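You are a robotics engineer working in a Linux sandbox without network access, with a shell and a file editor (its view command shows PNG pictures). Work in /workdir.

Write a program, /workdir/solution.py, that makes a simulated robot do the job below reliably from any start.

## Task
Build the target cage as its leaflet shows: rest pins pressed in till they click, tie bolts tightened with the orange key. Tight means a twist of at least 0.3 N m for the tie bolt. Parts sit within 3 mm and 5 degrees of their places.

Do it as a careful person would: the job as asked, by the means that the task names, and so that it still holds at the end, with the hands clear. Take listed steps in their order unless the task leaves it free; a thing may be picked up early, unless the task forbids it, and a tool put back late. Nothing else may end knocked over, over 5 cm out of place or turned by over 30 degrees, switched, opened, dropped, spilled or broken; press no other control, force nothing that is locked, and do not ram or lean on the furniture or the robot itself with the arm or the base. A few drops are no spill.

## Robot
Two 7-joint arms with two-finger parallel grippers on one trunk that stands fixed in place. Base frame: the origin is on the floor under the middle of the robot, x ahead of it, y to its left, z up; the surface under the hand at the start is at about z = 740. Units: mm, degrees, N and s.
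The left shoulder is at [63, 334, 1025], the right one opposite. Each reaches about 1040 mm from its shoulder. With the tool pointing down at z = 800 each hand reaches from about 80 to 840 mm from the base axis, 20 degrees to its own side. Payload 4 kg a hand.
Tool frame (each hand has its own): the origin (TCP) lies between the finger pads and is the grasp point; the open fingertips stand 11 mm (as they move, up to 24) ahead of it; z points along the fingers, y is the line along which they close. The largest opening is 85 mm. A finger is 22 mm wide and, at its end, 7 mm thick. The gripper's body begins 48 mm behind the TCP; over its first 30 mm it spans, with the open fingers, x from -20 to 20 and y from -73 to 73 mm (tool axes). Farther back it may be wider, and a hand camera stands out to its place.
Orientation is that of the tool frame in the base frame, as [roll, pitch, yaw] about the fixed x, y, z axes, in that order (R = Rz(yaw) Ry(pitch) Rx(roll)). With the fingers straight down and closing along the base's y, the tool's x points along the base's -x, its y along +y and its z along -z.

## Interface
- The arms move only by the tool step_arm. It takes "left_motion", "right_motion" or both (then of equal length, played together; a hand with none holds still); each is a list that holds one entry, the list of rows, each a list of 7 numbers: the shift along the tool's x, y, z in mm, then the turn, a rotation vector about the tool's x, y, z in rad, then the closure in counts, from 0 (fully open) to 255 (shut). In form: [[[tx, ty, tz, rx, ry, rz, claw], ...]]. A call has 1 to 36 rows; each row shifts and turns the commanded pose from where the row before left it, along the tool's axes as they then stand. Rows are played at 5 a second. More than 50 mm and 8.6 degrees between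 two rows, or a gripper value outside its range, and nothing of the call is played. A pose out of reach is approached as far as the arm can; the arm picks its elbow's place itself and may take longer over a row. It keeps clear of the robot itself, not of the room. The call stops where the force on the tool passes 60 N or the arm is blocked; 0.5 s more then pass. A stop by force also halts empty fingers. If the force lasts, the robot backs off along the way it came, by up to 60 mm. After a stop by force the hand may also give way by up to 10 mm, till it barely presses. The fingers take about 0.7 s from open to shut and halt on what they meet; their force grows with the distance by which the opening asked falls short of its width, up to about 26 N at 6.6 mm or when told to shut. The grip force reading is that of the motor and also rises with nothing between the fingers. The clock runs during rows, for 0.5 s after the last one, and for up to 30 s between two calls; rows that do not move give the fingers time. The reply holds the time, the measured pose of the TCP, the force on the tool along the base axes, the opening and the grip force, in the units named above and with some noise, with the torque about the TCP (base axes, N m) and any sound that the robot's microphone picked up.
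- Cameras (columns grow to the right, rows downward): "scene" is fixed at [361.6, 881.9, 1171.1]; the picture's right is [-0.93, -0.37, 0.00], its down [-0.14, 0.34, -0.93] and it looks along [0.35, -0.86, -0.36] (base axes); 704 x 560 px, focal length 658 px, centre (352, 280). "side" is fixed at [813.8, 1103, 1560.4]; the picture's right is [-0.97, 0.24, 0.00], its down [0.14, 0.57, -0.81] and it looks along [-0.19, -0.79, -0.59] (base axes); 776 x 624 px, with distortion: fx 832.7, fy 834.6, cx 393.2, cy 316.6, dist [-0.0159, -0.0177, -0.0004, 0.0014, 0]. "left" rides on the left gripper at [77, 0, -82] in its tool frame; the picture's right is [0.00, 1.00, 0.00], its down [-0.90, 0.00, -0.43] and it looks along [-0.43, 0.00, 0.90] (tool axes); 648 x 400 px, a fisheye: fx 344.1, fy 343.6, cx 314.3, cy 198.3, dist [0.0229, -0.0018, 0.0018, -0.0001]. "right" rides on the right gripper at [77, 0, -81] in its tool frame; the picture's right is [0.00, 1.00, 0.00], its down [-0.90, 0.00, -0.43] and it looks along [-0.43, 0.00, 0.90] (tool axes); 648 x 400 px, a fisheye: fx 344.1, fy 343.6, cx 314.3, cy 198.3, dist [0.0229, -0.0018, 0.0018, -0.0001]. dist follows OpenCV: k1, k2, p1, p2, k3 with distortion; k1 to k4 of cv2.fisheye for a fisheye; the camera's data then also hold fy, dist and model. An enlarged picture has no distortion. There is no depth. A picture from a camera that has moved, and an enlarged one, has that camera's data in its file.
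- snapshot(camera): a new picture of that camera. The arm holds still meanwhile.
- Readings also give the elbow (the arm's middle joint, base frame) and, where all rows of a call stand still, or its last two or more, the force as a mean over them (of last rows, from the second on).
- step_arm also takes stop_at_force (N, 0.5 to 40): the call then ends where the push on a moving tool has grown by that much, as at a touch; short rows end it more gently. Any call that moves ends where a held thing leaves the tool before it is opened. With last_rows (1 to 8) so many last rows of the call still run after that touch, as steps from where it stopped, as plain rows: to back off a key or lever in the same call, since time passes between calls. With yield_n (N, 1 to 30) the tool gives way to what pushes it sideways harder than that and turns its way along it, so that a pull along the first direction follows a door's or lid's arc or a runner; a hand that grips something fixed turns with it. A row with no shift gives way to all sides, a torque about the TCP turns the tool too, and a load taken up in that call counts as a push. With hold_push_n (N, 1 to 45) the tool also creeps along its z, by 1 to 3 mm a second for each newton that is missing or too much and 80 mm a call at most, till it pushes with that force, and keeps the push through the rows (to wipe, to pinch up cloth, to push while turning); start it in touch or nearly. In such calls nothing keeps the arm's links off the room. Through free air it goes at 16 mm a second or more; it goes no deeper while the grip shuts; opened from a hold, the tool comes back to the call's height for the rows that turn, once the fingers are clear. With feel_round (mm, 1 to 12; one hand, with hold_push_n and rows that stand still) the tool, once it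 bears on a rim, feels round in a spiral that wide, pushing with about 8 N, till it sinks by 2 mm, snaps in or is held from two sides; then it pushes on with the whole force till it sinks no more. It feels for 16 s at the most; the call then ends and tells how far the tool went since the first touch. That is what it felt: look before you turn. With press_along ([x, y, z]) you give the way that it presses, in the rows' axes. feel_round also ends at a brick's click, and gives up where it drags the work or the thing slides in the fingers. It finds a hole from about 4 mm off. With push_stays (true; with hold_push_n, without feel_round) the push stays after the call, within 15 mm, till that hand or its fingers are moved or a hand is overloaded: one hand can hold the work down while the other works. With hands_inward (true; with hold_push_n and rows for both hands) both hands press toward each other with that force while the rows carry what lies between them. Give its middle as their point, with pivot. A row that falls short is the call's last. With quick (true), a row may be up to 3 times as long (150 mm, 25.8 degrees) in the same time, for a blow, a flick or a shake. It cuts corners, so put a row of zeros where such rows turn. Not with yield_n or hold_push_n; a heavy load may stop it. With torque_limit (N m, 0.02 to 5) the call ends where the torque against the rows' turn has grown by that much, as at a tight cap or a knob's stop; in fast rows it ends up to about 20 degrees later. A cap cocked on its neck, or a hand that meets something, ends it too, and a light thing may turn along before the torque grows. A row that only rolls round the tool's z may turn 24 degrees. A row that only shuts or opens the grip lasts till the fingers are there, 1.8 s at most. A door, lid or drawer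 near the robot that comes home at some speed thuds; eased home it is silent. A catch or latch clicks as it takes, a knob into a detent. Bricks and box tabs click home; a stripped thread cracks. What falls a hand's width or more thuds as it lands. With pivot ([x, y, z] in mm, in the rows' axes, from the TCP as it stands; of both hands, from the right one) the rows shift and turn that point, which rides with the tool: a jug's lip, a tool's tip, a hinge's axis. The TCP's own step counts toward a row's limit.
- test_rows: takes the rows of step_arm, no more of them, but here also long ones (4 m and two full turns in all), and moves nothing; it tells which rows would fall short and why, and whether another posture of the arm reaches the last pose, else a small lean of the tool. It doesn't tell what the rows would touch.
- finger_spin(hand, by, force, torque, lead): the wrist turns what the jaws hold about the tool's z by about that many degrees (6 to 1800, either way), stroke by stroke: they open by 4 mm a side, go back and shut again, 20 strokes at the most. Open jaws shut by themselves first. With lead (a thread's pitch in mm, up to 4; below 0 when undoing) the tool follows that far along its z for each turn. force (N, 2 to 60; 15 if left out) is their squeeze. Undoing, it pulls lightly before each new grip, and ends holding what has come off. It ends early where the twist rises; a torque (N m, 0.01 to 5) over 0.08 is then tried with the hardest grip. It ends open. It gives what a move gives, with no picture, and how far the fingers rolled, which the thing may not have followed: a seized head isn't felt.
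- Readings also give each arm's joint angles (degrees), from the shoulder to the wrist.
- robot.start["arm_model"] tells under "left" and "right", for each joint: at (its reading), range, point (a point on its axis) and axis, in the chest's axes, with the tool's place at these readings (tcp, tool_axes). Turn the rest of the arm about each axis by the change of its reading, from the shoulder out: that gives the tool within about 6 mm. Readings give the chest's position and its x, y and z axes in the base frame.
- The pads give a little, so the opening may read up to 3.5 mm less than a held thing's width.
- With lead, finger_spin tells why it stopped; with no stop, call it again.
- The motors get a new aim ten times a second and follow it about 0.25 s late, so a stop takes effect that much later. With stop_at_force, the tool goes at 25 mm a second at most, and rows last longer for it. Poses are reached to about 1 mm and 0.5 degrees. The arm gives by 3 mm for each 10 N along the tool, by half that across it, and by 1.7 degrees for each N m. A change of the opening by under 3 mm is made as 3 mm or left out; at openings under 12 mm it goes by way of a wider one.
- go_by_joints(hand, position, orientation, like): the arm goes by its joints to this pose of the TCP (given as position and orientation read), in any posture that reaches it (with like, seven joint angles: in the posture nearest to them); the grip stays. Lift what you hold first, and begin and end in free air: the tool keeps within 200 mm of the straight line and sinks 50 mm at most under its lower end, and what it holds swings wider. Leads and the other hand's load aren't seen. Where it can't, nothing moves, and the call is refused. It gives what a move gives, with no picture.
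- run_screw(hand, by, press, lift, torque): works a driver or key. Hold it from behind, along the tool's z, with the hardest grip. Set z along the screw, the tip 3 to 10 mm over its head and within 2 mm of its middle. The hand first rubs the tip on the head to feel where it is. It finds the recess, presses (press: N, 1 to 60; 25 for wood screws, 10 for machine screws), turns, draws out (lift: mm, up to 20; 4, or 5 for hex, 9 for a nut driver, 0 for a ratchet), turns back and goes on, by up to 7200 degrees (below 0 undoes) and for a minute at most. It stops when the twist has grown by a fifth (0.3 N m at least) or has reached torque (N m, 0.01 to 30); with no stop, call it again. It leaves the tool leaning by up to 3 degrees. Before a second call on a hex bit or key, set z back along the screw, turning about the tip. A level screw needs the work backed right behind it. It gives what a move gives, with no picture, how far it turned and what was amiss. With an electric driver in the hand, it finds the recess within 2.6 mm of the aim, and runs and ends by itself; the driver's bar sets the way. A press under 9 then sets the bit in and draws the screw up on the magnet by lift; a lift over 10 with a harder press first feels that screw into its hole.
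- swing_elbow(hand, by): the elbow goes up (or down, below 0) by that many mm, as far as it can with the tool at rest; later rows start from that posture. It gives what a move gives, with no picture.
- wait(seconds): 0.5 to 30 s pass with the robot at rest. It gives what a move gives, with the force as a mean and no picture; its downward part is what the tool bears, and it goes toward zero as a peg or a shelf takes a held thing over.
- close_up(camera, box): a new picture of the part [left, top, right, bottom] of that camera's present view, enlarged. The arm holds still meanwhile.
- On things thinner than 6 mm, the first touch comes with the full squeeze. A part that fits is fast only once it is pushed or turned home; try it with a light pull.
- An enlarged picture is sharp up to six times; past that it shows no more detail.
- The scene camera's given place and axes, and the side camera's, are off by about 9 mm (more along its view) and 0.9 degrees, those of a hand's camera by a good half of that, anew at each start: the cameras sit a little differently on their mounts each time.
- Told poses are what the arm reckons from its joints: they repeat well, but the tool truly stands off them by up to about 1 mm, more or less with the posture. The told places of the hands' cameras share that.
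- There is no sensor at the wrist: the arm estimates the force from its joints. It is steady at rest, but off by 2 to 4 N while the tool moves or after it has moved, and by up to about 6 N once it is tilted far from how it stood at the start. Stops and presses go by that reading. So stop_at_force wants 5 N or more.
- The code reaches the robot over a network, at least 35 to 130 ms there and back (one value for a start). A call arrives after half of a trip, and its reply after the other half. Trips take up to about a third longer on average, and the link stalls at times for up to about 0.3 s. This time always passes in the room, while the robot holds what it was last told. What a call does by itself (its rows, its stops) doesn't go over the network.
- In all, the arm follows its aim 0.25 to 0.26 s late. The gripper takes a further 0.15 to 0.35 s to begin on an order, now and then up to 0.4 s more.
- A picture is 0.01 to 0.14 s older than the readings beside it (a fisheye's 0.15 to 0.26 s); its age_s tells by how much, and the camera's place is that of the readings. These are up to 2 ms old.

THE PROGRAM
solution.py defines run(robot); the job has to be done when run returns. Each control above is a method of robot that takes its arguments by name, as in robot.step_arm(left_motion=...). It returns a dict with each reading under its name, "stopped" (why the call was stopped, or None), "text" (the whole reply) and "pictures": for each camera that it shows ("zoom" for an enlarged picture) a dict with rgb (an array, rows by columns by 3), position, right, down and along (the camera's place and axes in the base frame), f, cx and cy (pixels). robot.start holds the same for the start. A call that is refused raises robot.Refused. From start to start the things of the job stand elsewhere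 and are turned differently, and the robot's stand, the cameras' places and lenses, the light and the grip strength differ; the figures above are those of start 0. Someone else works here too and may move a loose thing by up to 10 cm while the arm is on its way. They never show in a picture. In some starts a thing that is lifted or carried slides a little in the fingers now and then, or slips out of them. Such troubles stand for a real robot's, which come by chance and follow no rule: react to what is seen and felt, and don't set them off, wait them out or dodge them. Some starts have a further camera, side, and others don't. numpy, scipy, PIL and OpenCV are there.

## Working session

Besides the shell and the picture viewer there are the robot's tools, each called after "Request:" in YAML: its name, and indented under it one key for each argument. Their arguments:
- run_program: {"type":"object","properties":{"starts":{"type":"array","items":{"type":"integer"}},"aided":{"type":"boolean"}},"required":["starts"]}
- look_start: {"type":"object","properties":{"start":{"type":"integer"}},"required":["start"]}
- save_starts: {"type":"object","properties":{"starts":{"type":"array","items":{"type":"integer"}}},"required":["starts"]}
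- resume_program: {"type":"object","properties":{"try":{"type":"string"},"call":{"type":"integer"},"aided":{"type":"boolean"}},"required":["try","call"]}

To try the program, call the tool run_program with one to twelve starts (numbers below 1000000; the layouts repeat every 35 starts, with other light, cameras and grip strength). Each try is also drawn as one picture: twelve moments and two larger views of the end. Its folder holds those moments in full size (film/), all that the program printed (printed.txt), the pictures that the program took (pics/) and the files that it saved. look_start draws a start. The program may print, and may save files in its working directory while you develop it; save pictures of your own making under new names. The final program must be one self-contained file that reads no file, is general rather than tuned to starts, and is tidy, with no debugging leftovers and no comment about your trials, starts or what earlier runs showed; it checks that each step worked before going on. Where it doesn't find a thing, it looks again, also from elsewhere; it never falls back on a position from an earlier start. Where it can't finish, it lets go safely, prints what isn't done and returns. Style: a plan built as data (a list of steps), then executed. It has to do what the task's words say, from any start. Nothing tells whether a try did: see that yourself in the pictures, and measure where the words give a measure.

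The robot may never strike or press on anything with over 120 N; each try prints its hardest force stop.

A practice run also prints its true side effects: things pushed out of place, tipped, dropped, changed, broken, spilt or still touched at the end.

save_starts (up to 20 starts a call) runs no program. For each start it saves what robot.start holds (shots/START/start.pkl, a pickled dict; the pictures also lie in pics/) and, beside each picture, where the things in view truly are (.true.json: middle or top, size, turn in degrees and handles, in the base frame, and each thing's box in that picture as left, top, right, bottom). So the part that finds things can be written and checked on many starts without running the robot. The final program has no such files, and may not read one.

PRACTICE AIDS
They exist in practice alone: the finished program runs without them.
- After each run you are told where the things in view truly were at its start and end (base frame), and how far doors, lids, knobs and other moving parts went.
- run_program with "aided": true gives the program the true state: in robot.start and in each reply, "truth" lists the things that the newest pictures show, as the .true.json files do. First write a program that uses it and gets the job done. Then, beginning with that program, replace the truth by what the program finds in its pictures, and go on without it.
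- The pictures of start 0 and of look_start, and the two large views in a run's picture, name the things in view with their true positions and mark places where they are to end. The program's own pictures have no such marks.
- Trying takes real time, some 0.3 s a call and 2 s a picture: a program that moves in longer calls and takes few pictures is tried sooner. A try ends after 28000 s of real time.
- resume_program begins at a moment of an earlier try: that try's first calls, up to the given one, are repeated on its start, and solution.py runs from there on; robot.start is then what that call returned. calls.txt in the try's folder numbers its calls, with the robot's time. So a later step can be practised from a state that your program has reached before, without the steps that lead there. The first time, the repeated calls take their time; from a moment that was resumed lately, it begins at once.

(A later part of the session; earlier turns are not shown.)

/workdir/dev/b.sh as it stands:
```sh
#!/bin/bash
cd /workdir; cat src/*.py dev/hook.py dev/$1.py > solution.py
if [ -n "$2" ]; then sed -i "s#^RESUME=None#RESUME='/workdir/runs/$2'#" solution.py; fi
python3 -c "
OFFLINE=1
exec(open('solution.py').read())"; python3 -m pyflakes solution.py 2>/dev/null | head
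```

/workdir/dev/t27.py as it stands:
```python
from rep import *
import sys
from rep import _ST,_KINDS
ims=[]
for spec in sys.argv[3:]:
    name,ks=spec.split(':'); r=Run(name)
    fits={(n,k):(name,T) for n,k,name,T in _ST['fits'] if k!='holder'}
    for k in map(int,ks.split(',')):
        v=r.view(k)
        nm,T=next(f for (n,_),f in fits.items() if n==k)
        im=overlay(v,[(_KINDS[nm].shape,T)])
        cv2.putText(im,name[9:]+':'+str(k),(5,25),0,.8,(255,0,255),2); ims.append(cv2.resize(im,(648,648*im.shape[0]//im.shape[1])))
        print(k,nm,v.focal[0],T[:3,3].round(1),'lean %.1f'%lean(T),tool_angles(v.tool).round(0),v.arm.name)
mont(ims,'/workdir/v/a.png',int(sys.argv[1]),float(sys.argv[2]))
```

```bash
cd /workdir; for s in 36 37 59 68 35 38 44; do echo "== $s"; grep -n "tie bolt" runs/023_start$s/log.txt | grep -v "tighten" | head -3 | cut -c1-150; done; grep -h "lower" runs/023_start{35,36,37,38,44,59,68}/log.txt | awk '$3>100 || $4>100' | cut -c1-170 | head -70
```

```text
== 36
294:[1554| 102|t954|c726|v196] STEP leaflet step 7: the tie bolt at -80, 36 on the plate
295:[1558| 103|t957|c730|v197] take tie bolt left 35.0 0.97 91 [-1.1, 1.08, 0.24, 0.04, 0.19, 0.0] | err [-1.3, -0.3, -3.0] -90.0 0
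297:[1573| 103|t968|c737|v198] load tie bolt 0.88 45 [1.23, 0.01, 0.66, 0.01, -0.35, 0.01] | err [-0.9, -0.2, -2.9] -43.0 0
== 37
176:[1110|  81|t652|c466|v116] STEP leaflet step 7: the tie bolt at 80, 36 on the plate
177:[1121|  81|t661|c472|v117] take tie bolt right 25.0 1.0 96 [-3.04, 0.41, 0.37, -0.16, 0.89, -0.11] | err [-1.1, 0.3, 0.2] -95.0 0
179:[1134|  81|t670|c479|v118] load tie bolt 0.88 63 [-0.03, -0.73, -0.04, 0.16, 1.05, 0.07] | err [-0.0, 1.6, 0.1] -96.0 0
== 59
163:[ 946|  47|t589|c448|v110] STEP leaflet step 7: the tie bolt at -80, 36 on the plate
164:[ 951|  47|t592|c452|v111] take tie bolt left 25.0 0.96 90 [-0.2, -0.11, 0.05, 0.12, 0.04, -0.01] | err [0.5, 0.2, 0.6] -87.0 0
166:[ 967|  48|t602|c459|v112] load tie bolt 0.81 50 [-0.23, 0.64, -0.07, 0.02, 1.54, 0.01] | err [1.9, -1.3, 0.3] -46.0 0
== 68
166:[ 953|  39|t581|c429|v103] STEP leaflet step 7: the tie bolt at -80, 36 on the plate
167:[ 959|  40|t584|c433|v104] take tie bolt left 25.0 0.99 94 [-0.4, 0.09, 0.14, 0.13, 0.35, -0.0] | err [0.3, 1.7, 1.2] -89.0 0
169:[ 977|  40|t596|c440|v105] load tie bolt 0.81 52 [-0.17, -0.21, 0.13, -0.23, 1.24, -0.1] | err [1.3, 0.3, 1.0] -73.0 0
== 35
185:[1094|  62|t644|c485|v125] STEP leaflet step 7: the tie bolt at -80, 36 on the plate
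186:[1099|  62|t647|c489|v126] take tie bolt left 25.0 1.0 96 [-0.66, 0.8, 0.06, 0.31, 0.38, 0.17] | err [-0.2, 0.6, 0.7] -89.0 0
188:[1113|  62|t657|c496|v127] load tie bolt 0.9 64 [-0.09, -0.09, -0.02, -0.13, 1.7, -0.06] | err [0.5, -0.2, 0.4] -72.0 0
== 38
188:[1161|  75|t648|c487|v123] STEP leaflet step 7: the tie bolt at -80, 36 on the plate
189:[1174|  75|t659|c494|v124] take tie bolt left 25.0 0.97 91 [-0.28, 0.01, 0.2, 0.1, 0.33, 0.12] | err [0.9, -0.2, 2.3] -83.0 0
191:[1198|  80|t670|c501|v125] load tie bolt 0.44 32 [0.47, 0.99, 0.37, -0.05, 1.58, -0.02] | err [3.8, -2.0, 4.6] -40.0 1
== 44
150:[ 941|  74|t556|c414|v105] STEP leaflet step 7: the tie bolt at 80, 36 on the plate
151:[ 946|  74|t559|c418|v106] take tie bolt right 25.0 1.0 96 [-0.55, -0.29, 0.01, -0.07, 0.15, -0.01]
153:[ 962|  75|t570|c425|v107] load tie bolt 0.81 47 [1.1, 0.16, 0.99, -0.12, 1.11, -0.06]
[ 347|  29|t215|c118|v27] lower 0.0 -0.31 -0.31 [0.64, 0.57] [-0.4, 2.4, 2.5] 
[ 400|  33|t245|c140|v31] lower 10.0 5.66 -0.04 [0.51, -0.48] [3.6, -1.4, -1.1] snap
[ 439|  35|t268|c159|v36] lower 10.0 7.54 7.54 [0.44, 0.02] [-0.4, -0.7, 1.5] 
[ 461|  35|t278|c169|v38] lower 10.0 5.64 0.44 [1.57, -0.59] [3.3, -0.2, -2.7] snap
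[ 494|  37|t300|c188|v43] lower 10.0 9.83 9.83 [0.09, 0.14] [0.6, -1.2, -1.5] 
[ 512|  37|t311|c198|v45] lower 10.0 5.79 0.09 [1.38, -0.43] [2.6, 0.3, -1.0] snap
[ 551|  40|t334|c217|v50] lower 7.0 0.57 0.57 [0.4, -0.14] [-1.5, 1.4, 3.0] 
[ 587|  42|t361|c236|v55] lower 7.0 0.02 0.02 [-0.2, -0.06] [-2.5, -1.3, 3.0] 
[ 622|  44|t385|c255|v60] lower 7.0 0.43 0.43 [0.19, 0.24] [-1.2, 1.2, 4.3] 
[ 660|  46|t410|c274|v65] lower 7.0 -0.34 -0.34 [0.11, -0.34] [-2.6, -0.2, 1.2] 
[ 697|  48|t432|c293|v70] lower 7.0 0.07 0.07 [0.53, -0.27] [0.7, -0.8, 3.3] 
[ 732|  49|t452|c312|v75] lower 7.0 0.38 0.38 [0.09, 0.1] [-0.7, 0.5, 2.0] 
[ 768|  50|t476|c331|v80] lower 7.0 7.85 7.85 [0.82, 0.91] [-0.3, -0.9, -3.5] 
[ 779|  50|t482|c337|v82] lower 7.0 7.79 7.79 [0.79, -0.36] [0.3, -0.7, -2.5] 
[ 789|  51|t488|c343|v84] lower 7.0 7.87 7.87 [-0.03, -0.39] [-0.1, -0.9, -4.5] 
[ 801|  51|t494|c349|v86] lower 7.0 0.85 0.85 [-0.02, 0.48] [-2.7, -1.5, 1.6] 
[ 867|  57|t538|c386|v97] lower 7.0 0.74 0.74 [0.79, 0.37] [-3.4, 1.1, 2.8] 
[ 908|  58|t559|c405|v102] lower 7.0 0.28 0.28 [-0.38, -0.06] [-1.2, 0.1, 3.7] 
[ 954|  59|t580|c424|v107] lower 7.0 0.31 0.31 [0.5, 0.19] [-0.8, 1.6, 3.0] 
[ 992|  60|t600|c443|v112] lower 7.0 6.3 6.3 [0.51, -0.04] [0.1, 1.1, 0.3] 
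[1007|  60|t606|c449|v114] lower 7.0 6.55 6.55 [0.47, 0.14] [-0.2, 0.0, -1.0] 
[1021|  60|t612|c455|v116] lower 7.0 6.95 6.95 [0.6, -0.11] [-0.4, 1.7, 0.2] 
[1037|  61|t618|c461|v118] lower 7.0 -0.03 -0.03 [0.6, -0.22] [-0.9, 1.5, 1.6] 
[1082|  61|t641|c480|v123] lower 7.0 0.61 0.61 [0.27, -0.53] [-1.0, 1.1, 0.8] 
[1144|  63|t666|c501|v128] lower 127.5 118.79 116.19 [4.7, -1.1] [-2.45, -0.51, 0.25] 
[1187|  64|t678|c509|v130] lower 127.5 117.27 115.87 [5.88, -1.55] [0.12, -1.03, -2.77] 
[1245|  65|t695|c519|v134] lower 127.5 -0.69 -0.69 [-1.5, 0.22] [-1.6, 0.3, 1.3] 
[1327|  66|t724|c539|v139] lower 127.5 0.75 0.75 [0.61, -0.06] [-2.1, 2.3, 1.2] 
[1387|  67|t748|c560|v144] lower 127.5 118.75 115.35 [5.71, -0.44] [0.28, -2.19, -3.16] 
[1434|  67|t763|c567|v146] lower 127.5 -1.66 -1.66 [-1.01, 0.85] [-2.8, 0.0, -0.4] 
[1518|  69|t791|c587|v151] lower 127.5 0.79 0.79 [-0.54, -0.27] [-2.0, 1.3, -1.7] 
[ 296|  27|t203|c117|v27] lower 0.0 -0.19 -0.19 [0.81, -0.31] [0.7, -0.2, 2.5] 
[ 397|  40|t267|c164|v36] lower 10.0 3.73 -0.97 [0.45, -0.9] [1.7, -3.2, 1.1] snap
[ 505|  44|t319|c227|v65] lower 10.0 7.23 4.43 [-0.21, 0.13] [-1.2, -0.7, 2.6] 
[ 530|  45|t334|c241|v67] lower 10.0 5.0 4.2 [0.35, -0.34] [-0.2, -1.3, 0.7] 
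[ 584|  47|t359|c272|v83] lower 10.0 5.24 5.34 [0.36, 0.83] [-1.5, 0.6, 0.1] 
[ 603|  47|t369|c281|v85] lower 10.0 5.09 5.09 [0.1, -0.23] [0.6, 0.8, 2.6] 
[ 619|  47|t379|c290|v87] lower 10.0 4.98 4.78 [0.9, -0.16] [-1.5, 0.6, 2.4] 
[ 718|  61|t448|c340|v102] lower 10.0 4.97 0.07 [-0.19, -0.24] [1.3, 3.3, 1.6] snap
[ 753|  64|t475|c358|v106] lower 0.0 1.82 1.82 [1.49, 0.35] [-2.0, 0.5, 1.8] 
[ 809|  67|t518|c381|v110] lower 0.0 2.11 2.11 [0.47, -0.52] [0.5, -0.8, 1.8] 
[ 888|  71|t568|c415|v118] lower 10.0 4.51 -0.69 [0.42, -0.57] [1.0, -0.2, -0.4] snap
[ 977|  81|t626|c458|v128] lower 7.0 -0.24 -0.24 [0.58, 0.21] [-0.3, 0.4, 6.4] 
[1018|  83|t652|c477|v133] lower 7.0 0.55 0.55 [0.02, 0.68] [-0.9, 5.1, 6.0] 
[1057|  84|t674|c496|v138] lower 7.0 -0.44 -0.44 [0.44, -0.09] [-2.7, 1.2, 1.7] 
[1094|  84|t695|c515|v143] lower 7.0 -0.22 -0.22 [-0.23, -0.28] [-0.7, 0.3, 5.2] 
[1131|  85|t717|c534|v148] lower 7.0 0.52 0.52 [-0.24, 0.02] [0.2, 0.6, 5.5] 
[1167|  86|t737|c553|v153] lower 7.0 0.43 0.43 [0.21, 0.17] [-1.0, 2.0, 1.3] 
[1207|  88|t759|c572|v158] lower 7.0 0.76 0.76 [0.49, -0.01] [-2.6, 0.5, 5.3] 
[1265|  90|t793|c595|v163] lower 7.0 5.21 5.21 [0.96, -0.22] [0.4, 0.1, -0.4] 
[1284|  91|t800|c601|v165] lower 7.0 5.96 5.96 [0.55, -0.59] [1.2, -0.4, -0.3] 
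[1302|  91|t807|c607|v167] lower 7.0 6.76 6.76 [0.41, -0.42] [0.7, 0.1, -0.3] 
[1321|  92|t814|c613|v169] lower 7.0 0.09 0.09 [0.25, -0.28] [0.3, 0.0, 3.3] 
[1374|  93|t839|c635|v174] lower 7.0 2.36 2.56 [0.83, 0.39] [1.3, 1.3, -0.2] 
[1469| 100|t900|c681|v184] lower 7.0 3.11 3.01 [-0.06, 0.2] [1.0, -0.2, 1.5] 
[1511| 101|t930|c702|v189] lower 7.0 1.2 1.2 [0.32, -0.15] [-2.2, 2.3, 5.2] 
[1544| 102|t950|c721|v194] lower 7.0 0.16 0.16 [0.47, -0.14] [-2.9, 1.3, 3.9] 
[1606| 103|t980|c741|v199] lower 127.5 -0.31 -0.31 [0.03, -0.42] [-1.4, 0.8, 1.2] 
[1663| 105|t1012|c764|v204] lower 127.5 119.35 119.05 [-0.37, 0.49] [1.65, -0.13, 1.79] 
[1678| 106|t1019|c770|v206] lower 127.5 128.13 128.13 [-0.68, 0.32] [0.6, 0.7, 0.7] 
[1722| 107|t1041|c783|v210] lower 127.5 122.83 -7.47 [0.28, 0.58] [-0.4, 0.0, -0.6] 
[1768| 112|t1065|c790|v212] lower 127.5 -3.9 -3.9 [1.7, 0.7] [1.0, -0.5, -0.2] 
[ 360|  41|t209|c111|v27] lower 0.0 0.71 0.71 [0.27, -0.54] [-0.9, 0.3, -0.4] 
[ 407|  44|t237|c134|v31] lower 10.0 5.06 -0.74 [0.99, -0.22] [1.8, -1.2, -2.5] snap
[ 455|  45|t266|c160|v38] lower 10.0 4.14 -0.96 [0.38, -0.25] [1.0, -0.4, 0.8] snap
[ 506|  47|t295|c187|v45] lower 10.0 5.99 0.69 [1.98, -0.58] [2.7, -2.8, -3.0] snap
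[ 540|  49|t319|c206|v50] lower 7.0 0.54 0.54 [-0.7, -0.56] [-3.5, -0.5, 3.9] 
[ 664|  70|t414|c254|v60] lower 7.0 0.74 0.74 [-0.07, -0.0] [0.3, -0.4, 5.8] 
[ 696|  70|t434|c273|v65] lower 7.0 0.4 0.4 [-0.03, -0.27] [-0.2, 0.5, 4.8] 
[ 728|  71|t456|c292|v70] lower 7.0 0.0 0.0 [0.06, 0.57] [-0.7, -1.6, 2.1] 
```

```bash
cd /workdir; cat > dev/bl.sh <<'E'
#!/bin/bash
# bolt steps of a run
a=$(grep -n "STEP leaflet step 7" runs/$1/log.txt | head -1 | cut -d: -f1); b=$(grep -n "STEP tighten" runs/$1/log.txt | head -1 | cut -d: -f1); b=${b:-99999}
sed -n "${a},${b}p" runs/$1/log.txt | grep -v "test_rows\|holder\|review\|sight\|check" | sed 's/^\[ *[0-9]*| *[0-9]*|/[/; s/, / /g; s/leaflet step //; s/tie bolt/B/' | cut -c1-150
E
chmod +x dev/bl.sh; dev/bl.sh 023_start35; dev/bl.sh 023_start44 | grep -v "take\|grip\|STEP"
```

```text
[t644|c485|v125] STEP 7: the B at -80 36 on the plate
[t647|c489|v126] take B left 25.0 1.0 96 [-0.66 0.8 0.06 0.31 0.38 0.17] | err [-0.2 0.6 0.7] -89.0 0
[t652|c492|v126] grip 13.1 [0.42 -0.03 0.48]
[t657|c496|v127] load B 0.9 64 [-0.09 -0.09 -0.02 -0.13 1.7 -0.06] | err [0.5 -0.2 0.4] -72.0 0
[t665|c500|v128] push 116.19 [4.7 -0.7 -0.5 -2.15] [-2.5 -0.5 0.2] 
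[t666|c501|v128] lower 127.5 118.79 116.19 [4.7 -1.1] [-2.45 -0.51 0.25] 
[t669|c504|v129] load B 0.8 52 [-0.08 -0.01 -0.39 0.02 -0.31 0.01] | err [0.3 -0.6 -1.5] -69.0 1
[t677|c508|v130] push 115.17 [5.6 -2.1 -0.54 -1.93] [0.4 -1.9 -3.0] 
[t678|c509|v130] lower 127.5 117.27 115.87 [5.88 -1.55] [0.12 -1.03 -2.77] 
[t681|c512|v131] load B 0.81 53 [0.14 -0.05 -0.28 0.03 0.11 0.01] | err [0.4 -0.7 -0.9] -66.0 2
[t683|c515|v133] load B 0.85 58 [0.07 0.14 -0.01 -0.06 -0.01 -0.02] | err [0.3 -0.7 -1.5] -65.0 2
[t695|c519|v134] lower 127.5 -0.69 -0.69 [-1.5 0.22] [-1.6 0.3 1.3] 
[t698|c524|v136] inspect B 0.76 79 [0.45 -0.53 0.14 -0.67 -0.25 0.3] | err [-0.1 -0.9 -0.1] -64.0 0
[t698|c524|v136] STEP 7: the B at 80 36 on the plate
[t702|c528|v137] take B left 25.0 0.97 92 [-0.05 1.04 0.12 0.17 0.37 0.06] | err [-0.1 1.3 0.8] -89.0 0
[t706|c531|v137] grip 12.8 [-0.15 0.42 0.12]
[t711|c535|v138] load B 0.67 39 [-0.27 -0.56 -0.04 -0.02 0.36 -0.01] | err [-0.2 0.3 0.3] -64.0 0
[t724|c539|v139] lower 127.5 0.75 0.75 [0.61 -0.06] [-2.1 2.3 1.2] 
[t727|c544|v141] inspect B 0.69 73 [0.05 0.55 0.41 0.43 0.38 0.05] | err [-0.7 0.8 -0.3] -63.0 0
[t727|c544|v141] STEP 7: the B at -80 -36 on the plate
[t729|c548|v142] take B left 20.0 1.0 96 [-0.17 1.04 0.14 0.11 0.11 0.12] | err [0.2 1.2 0.8] -89.0 0
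[t734|c551|v142] grip 13.1 [0.12 0.18 1.47]
[t740|c555|v143] load B 0.96 70 [-0.04 -0.12 -0.2 0.0 1.39 0.0] | err [1.3 0.2 -0.2] -79.0 0
[t747|c559|v144] push 115.15 [5.9 0.3 -0.61 -1.59] [0.3 -2.0 -2.9] 
[t748|c560|v144] lower 127.5 118.75 115.35 [5.71 -0.44] [0.28 -2.19 -3.16] 
[t751|c563|v145] load B 0.84 61 [-0.39 -0.02 -0.52 -0.24 -0.71 -0.08] | err [-1.1 0.6 -2.2] -78.0 2
[t763|c567|v146] lower 127.5 -1.66 -1.66 [-1.01 0.85] [-2.8 0.0 -0.4] 
[t766|c572|v148] inspect B 0.78 79 [-0.17 0.24 0.8 -0.04 0.13 0.1] | err [-0.4 0.4 0.6] -78.0 0
[t766|c572|v148] STEP 7: the B at 80 -36 on the plate
[t769|c576|v149] take B left 25.0 0.99 95 [-0.27 1.12 0.17 0.12 0.3 0.03]
[t774|c579|v149] grip 13.1 [0.5 -0.54 -1.23]
[t778|c583|v150] load B 0.76 48 [-0.33 -0.09 0.04 0.06 0.6 0.03]
[t791|c587|v151] lower 127.5 0.79 0.79 [-0.54 -0.27] [-2.0 1.3 -1.7] 
[t795|c592|v153] inspect B 0.74 75 [0.04 -0.13 0.46 0.18 0.43 0.18] | err [-1.3 -0.5 -18.0] 27.0 0
[t795|c592|v153] STEP tighten the B at -80 36
[t570|c425|v107] load B 0.81 47 [1.1 0.16 0.99 -0.12 1.11 -0.06]
[t577|c429|v108] push 109.05 [0.5 0.0 0.18 -0.58] [-0.7 2.2 1.7] 
[t578|c430|v108] lower 127.5 119.05 109.15 [0.28 -0.08] [-0.48 2.25 1.19] 
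[t581|c433|v109] load B 0.8 41 [0.58 0.28 -0.1 -0.0 -5.6 0.0]
[t584|c436|v111] load B 0.87 47 [0.16 -0.31 -0.01 -0.04 -0.03 -0.02]
[t598|c441|v112] push 0.95 [0.2 0.7 0.0 0.0] [-1.5 1.2 -0.7] 
[t599|c442|v112] push -1.15 [0.2 0.1 0.01 -0.1] [-2.1 1.5 2.4] 
[t600|c443|v112] lower 127.5 116.65 -1.15 [0.37 0.16] [-2.8 0.3 -5.8] 
[t603|c448|v114] inspect B 0.74 76 [0.2 -0.28 0.23 0.35 0.51 0.01] | err [-1.3 -0.6 -18.9] 158.0 0
[t617|c459|v116] load B 0.83 56 [-0.47 0.08 -0.06 -0.18 1.11 -0.08] | err [1.0 -0.2 -0.1] -31.0 0
[t629|c463|v117] lower 127.5 0.65 0.65 [-0.25 0.46] [-1.8 0.8 2.4] 
[t634|c468|v119] inspect B 0.76 77 [0.65 -0.08 -0.05 -0.01 0.66 0.06] | err [-1.1 0.0 -1.1] -27.0 0
[t646|c479|v121] load B 0.89 128 [-0.05 -0.03 -0.02 -0.12 0.68 -0.03] | err [0.3 -0.6 -0.4] -62.0 0
[t658|c483|v122] lower 127.5 0.79 0.79 [-1.65 0.06] [-0.5 0.4 0.1] 
[t662|c488|v124] inspect B 0.8 91 [0.14 0.04 0.71 -0.07 0.01 0.03] | err [-0.1 -0.6 -0.4] -83.0 0
[t675|c499|v126] load B 0.9 70 [-0.15 0.17 -0.03 0.02 0.97 0.01] | err [1.5 0.2 0.3] -128.0 1
[t682|c503|v127] push 117.34 [4.1 0.5 0.99 -1.53] [-1.1 0.9 -1.0] 
[t683|c504|v127] lower 127.5 119.34 118.24 [4.55 -0.14] [-1.24 0.86 -1.13] 
[t686|c507|v128] load B 0.91 61 [-0.08 -0.31 0.09 -0.08 -1.24 -0.03] | err [-0.0 -0.0 -0.1] -126.0 1
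[t698|c511|v129] lower 127.5 0.38 0.38 [0.29 0.72] [-0.6 0.6 0.4] 
[t701|c516|v131] inspect B 0.82 92 [0.37 0.2 0.16 0.3 0.09 -0.13] | err [-0.7 -0.5 -0.8] -126.0 0
```

```bash
cd /workdir; cat src/h_moves.py
```

```text
# ---------------------------------------------------------------- choosing how to take and put a part

TILTS = np.arange(-35.0, 66, 5)
ROOM_COSTS = (np.inf, 1.5, 0.3, 0.0)
TAKE_PLAY, NARROW_PLAY, RELEASE_PLAY = 12, 6, 9       # by how much the fingers stand wider than the part


@dataclass
class Hold:
    """A way to take a part: the grip, which way round the hand is, and its tilt."""
    grip: Grip
    way: float
    tilt: float

    def tool(self, kind, T):
        """The tool's pose for a part at T: the pads as deep as its floor allows. None if that is too little."""
        point = carry(T, self.grip.point)
        headroom = self.grip.headroom or point[2] - lowest(kind, T) - 2.0
        cos, sin = np.cos(np.radians(self.tilt)), np.sin(np.radians(self.tilt))
        side = 11 - (11 - np.clip(1.5 * headroom / (cos + abs(sin)), 5, 11)) * min(1.0, abs(self.tilt) / 15)
        depth = min(11.0, (headroom - side * abs(sin)) / cos)
        pads = pose((np.sign(sin) * (side - 11), 0, finger_tip(self.grip.width) - depth))
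        heading = azimuth(T[:3, :3] @ self.grip.across) + self.way
        return tool_pose(point, heading, self.tilt) @ inverse(pads) if depth > 2.2 else None

    def held(self, T, tool):
        """The part's pose in the tool frame, once the pads have squared it."""
        local = inverse(tool) @ T
        across, point = local[:3, :3] @ self.grip.across, carry(local, self.grip.point)
        squaring = twisted(np.eye(4), np.r_[0, 0, 0, np.cross(across, (0, np.sign(across[1]), 0))])
        return pose(point * (1, 0, 1)) @ squaring @ inverse(pose(point)) @ local


@dataclass
class Move:
    cost: float
    arm: Arm
    thing: Thing
    hold: Hold
    take: np.ndarray
    place: tuple
    put: np.ndarray
    opening: float      # on the way to the part


def pose_of(place):
    """A place is a holder and a pose that counts from it, or None and a pose in the base frame."""
    holder, local = place
    return local if holder is None else holder.pose @ local


def ways_to_take(kind, T, tilts=TILTS):
    """(hold, tool pose, pose in the hand) for a part at T."""
    return known_ways(kind, T.tobytes(), tuple(tilts))


@functools.lru_cache(64)
def known_ways(kind, pose_bytes, tilts):
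    T, ways, slack = np.frombuffer(pose_bytes).reshape(4, 4), [], 0.14 if kind.is_round else 0.28
    grips = [grip for grip in kind.grips
             if abs(T[2, :3] @ grip.across) < slack and grip.leans[0] <= off_plumb(T) <= grip.leans[1]]
    for hold in itertools.starmap(Hold, itertools.product(grips, (90, -90), tilts)):
        tool = hold.tool(kind, T)
        if tool is not None:
            held = hold.held(T, tool)
            x, _, z = carry(held, kind.shape.skin(7.0)).T
            if np.all(z > np.maximum(-72, -22 - 0.8 * np.maximum(np.abs(x) - 25, 0))):
                ways.append((hold, tool, held))
    return ways


def room_cost(relief, tool, width, play):
    hand = hand_shape(round(width + play), round(width))
    if relief.gap(carry(tool, hand.hull), 0) < 0.8:
        return np.inf
    return ROOM_COSTS[relief.room(carry(tool, hand.skin(7.0)))]


def posture_costs(arm, tools, lift):
    """Strain and awkwardness of tool poses from which the hand has to rise by lift."""
    tilt = np.degrees(np.arcsin(np.clip(tools[..., 2, 0], -1, 1)))
    fit = (np.abs(tools[..., 2, 1]) < 0.3) & (tools[..., 2, 2] < -0.3) & (tilt > -40)
    lifted = tools.copy()
    lifted[..., 2, 3] += lift
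    costs = np.full(fit.shape, np.inf)
    costs[fit] = np.maximum(arm.strain(tools[fit]), arm.strain(lifted[fit])) + ((tilt[fit] - 12) / 55) ** 2
    return costs + 0.25 * (np.abs(tilt - 39) < 12)


def entry_depth(relief, kind, T):
    """How far above T a part first meets what it sits in or on."""
    return max(0.0, -float(relief.gap(carry(T, kind.shape.skin(3.0)), 0)))


def moves(bench, arms, thing, places, without=(), tilts=TILTS):
    """Ways, the best first, for the (arm, cost) pairs to bring the thing to one of the places."""
    kind, ways = thing.kind, ways_to_take(thing.kind, thing.pose, tilts)
    others = Relief(bench.table, [other for other in bench.loose() if other is not thing and other not in without])
    goals = [pose_of(place) for place in places]
    free = [k for k, goal in enumerate(goals) if others.gap(carry(raised(goal, 3), kind.shape.skin(7.0)), 0) > 0]
    if not ways or not free:
        return
    relief = bench.relief([thing, *without])
    takes, helds = (np.array([way[k] for way in ways]) for k in (1, 2))
    puts = np.array([goals[k] for k in free])[:, None] @ np.linalg.inv(helds)
    lifts = [entry_depth(relief, kind, T) + 45 for T in (thing.pose, goals[free[0]])]
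    awkward = np.array([way[0].grip.cost for way in ways])
    bounds = np.array([cost + awkward + posture_costs(arm, takes, lifts[0]) + posture_costs(arm, puts, lifts[1])
                       for arm, cost in arms])
    known, queue = {}, []

    def room(tool, width, play):
        key = tool.round(1).tobytes(), width, play
        if key not in known:
            known[key] = room_cost(relief, tool, width, play)
        return known[key]

    for flat in np.argsort(bounds, axis=None)[:np.isfinite(bounds).sum()]:
        a, g, w = np.unravel_index(flat, bounds.shape)
        while queue and queue[0][0] <= bounds[a, g, w]:
            yield heapq.heappop(queue)[2]
        hold, play = ways[w][0], TAKE_PLAY
        cost = room(takes[w], hold.grip.width, play)
        if cost > 1:
            cost, play = min((cost, play), (room(takes[w], hold.grip.width, NARROW_PLAY) + 0.6, NARROW_PLAY))
        if np.isfinite(cost):
            cost += bounds[a, g, w] + room(puts[g, w], hold.grip.width, RELEASE_PLAY)
        if np.isfinite(cost):
            move = Move(cost, arms[a][0], thing, hold, takes[w], places[free[g]], puts[g, w], hold.grip.width + play)
            heapq.heappush(queue, (cost, flat, move))
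    yield from (entry[2] for entry in sorted(queue))


def places_at(holder, kind, local, spins=None):
    return [(holder, local @ likeness) for likeness in spins or kind.likenesses]


def free_holes(bench, kind):
    """Places in the rack or the stand where a part of this kind can wait."""
    spins = [spin @ flip for spin in turns("z", range(0, 360, 30)) for flip in turns("x", (0, 180))] if kind is POST else None
    return [place for holder in bench.all(RACK) + bench.all(STAND) for other, local in holder.kind.holes
            if other is kind and bench.occupant(holder, local) is None for place in places_at(holder, kind, local, spins)]


def free_spots(bench, thing, count=30):
    """Places on the table or the stand, between the fixtures and away from the plate, where the thing can lie for a while."""
    kind, plate = thing.kind, bench.the(PLATE)
    border = ConvexHull(np.vstack(bench.ground)[:, :2]).equations
    relief = bench.relief([thing])
    rests = [attitude @ likeness for attitude in kind.attitudes if round(lean(attitude)) % 90 == 0
             for likeness in kind.likenesses]
    rest = kind.resting(max(rests, key=lambda T: T[2, :3] @ thing.pose[2, :3]), 0)
    outline = carry(rest, kind.shape.skin(7.0)) * (1, 1, 0)
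    grid = plate.pose[:2, 3] + np.mgrid[-400:401:20, -400:401:20].reshape(2, -1).T
    grid = grid[(grid @ border[:, :2].T + border[:, 2]).max(1) < -15]
    options = []
    for yaw in range(0, 180, 15):
        points = carry(turn("z", yaw), outline[:: max(1, len(outline) // 60)]) + np.c_[grid, np.zeros(len(grid))][:, None]
        floor = relief.height(points, 0).min(1)
        to_plate = np.maximum(np.abs(carry(inverse(plate.pose), points)[..., :2]) - (100, 55), 0)
        to_plate = np.linalg.norm(to_plate, axis=-1).min(1)
        on_table = (points[..., :2] @ border[:, :2].T + border[:, 2]).max((1, 2)) < 0
        clear = sum(relief.height(points + 14 * level(angle), 2).max(1) < floor + 1 for angle in range(0, 360, 45))
        usable = on_table & (relief.height(points, 2).max(1) < floor + 1) & (floor < bench.table + STAND_THICKNESS + 1) & (to_plate > 50)
        costs = (8 - clear) / 3 - np.minimum(to_plate, 110) / 40 + np.linalg.norm(grid - thing.pose[:2, 3], axis=1) / 400
        options += [(costs[k], upright((*grid[k], floor[k]), yaw)) for k in np.flatnonzero(usable)]
    chosen = []
    for _, T in sorted(options, key=lambda option: option[0]):
        if len(chosen) < count and all(distance(T, S) > 45 or abs(wrap(yaw_of(T) - yaw_of(S), 180)) > 20 for S in chosen):
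            chosen.append(T)
    return [(None, T @ half @ rest) for T in chosen for half in turns("z", (0, 180))]
```

```bash
cd /workdir; dev/b.sh e9; cd dev; python t27.py 3 1 023_start35:127,129,138,143,150 023_start44:126
```

```text
127 tie bolt 1493.7 [ 721.6  169.5 1030.9] lean 1.6 [-18.  25.  -0.] left
129 tie bolt 1496.8 [ 726.8  168.5 1031. ] lean 2.2 [-18.  26.  -0.] left
138 tie bolt 1474.0 [ 713.4   10.3 1030.8] lean 0.3 [-33.  25.   0.] left
143 tie bolt 1449.0 [ 650.8  172.  1031.2] lean 1.4 [-18.  20.  -0.] left
150 tie bolt 1480.0 [ 641.9   12.7 1029.8] lean 0.4 [-33.  25.   0.] left
126 tie bolt 1408.2 [ 604.2  -19.5 1029.7] lean 1.2 [24. 20. -0.] right
```

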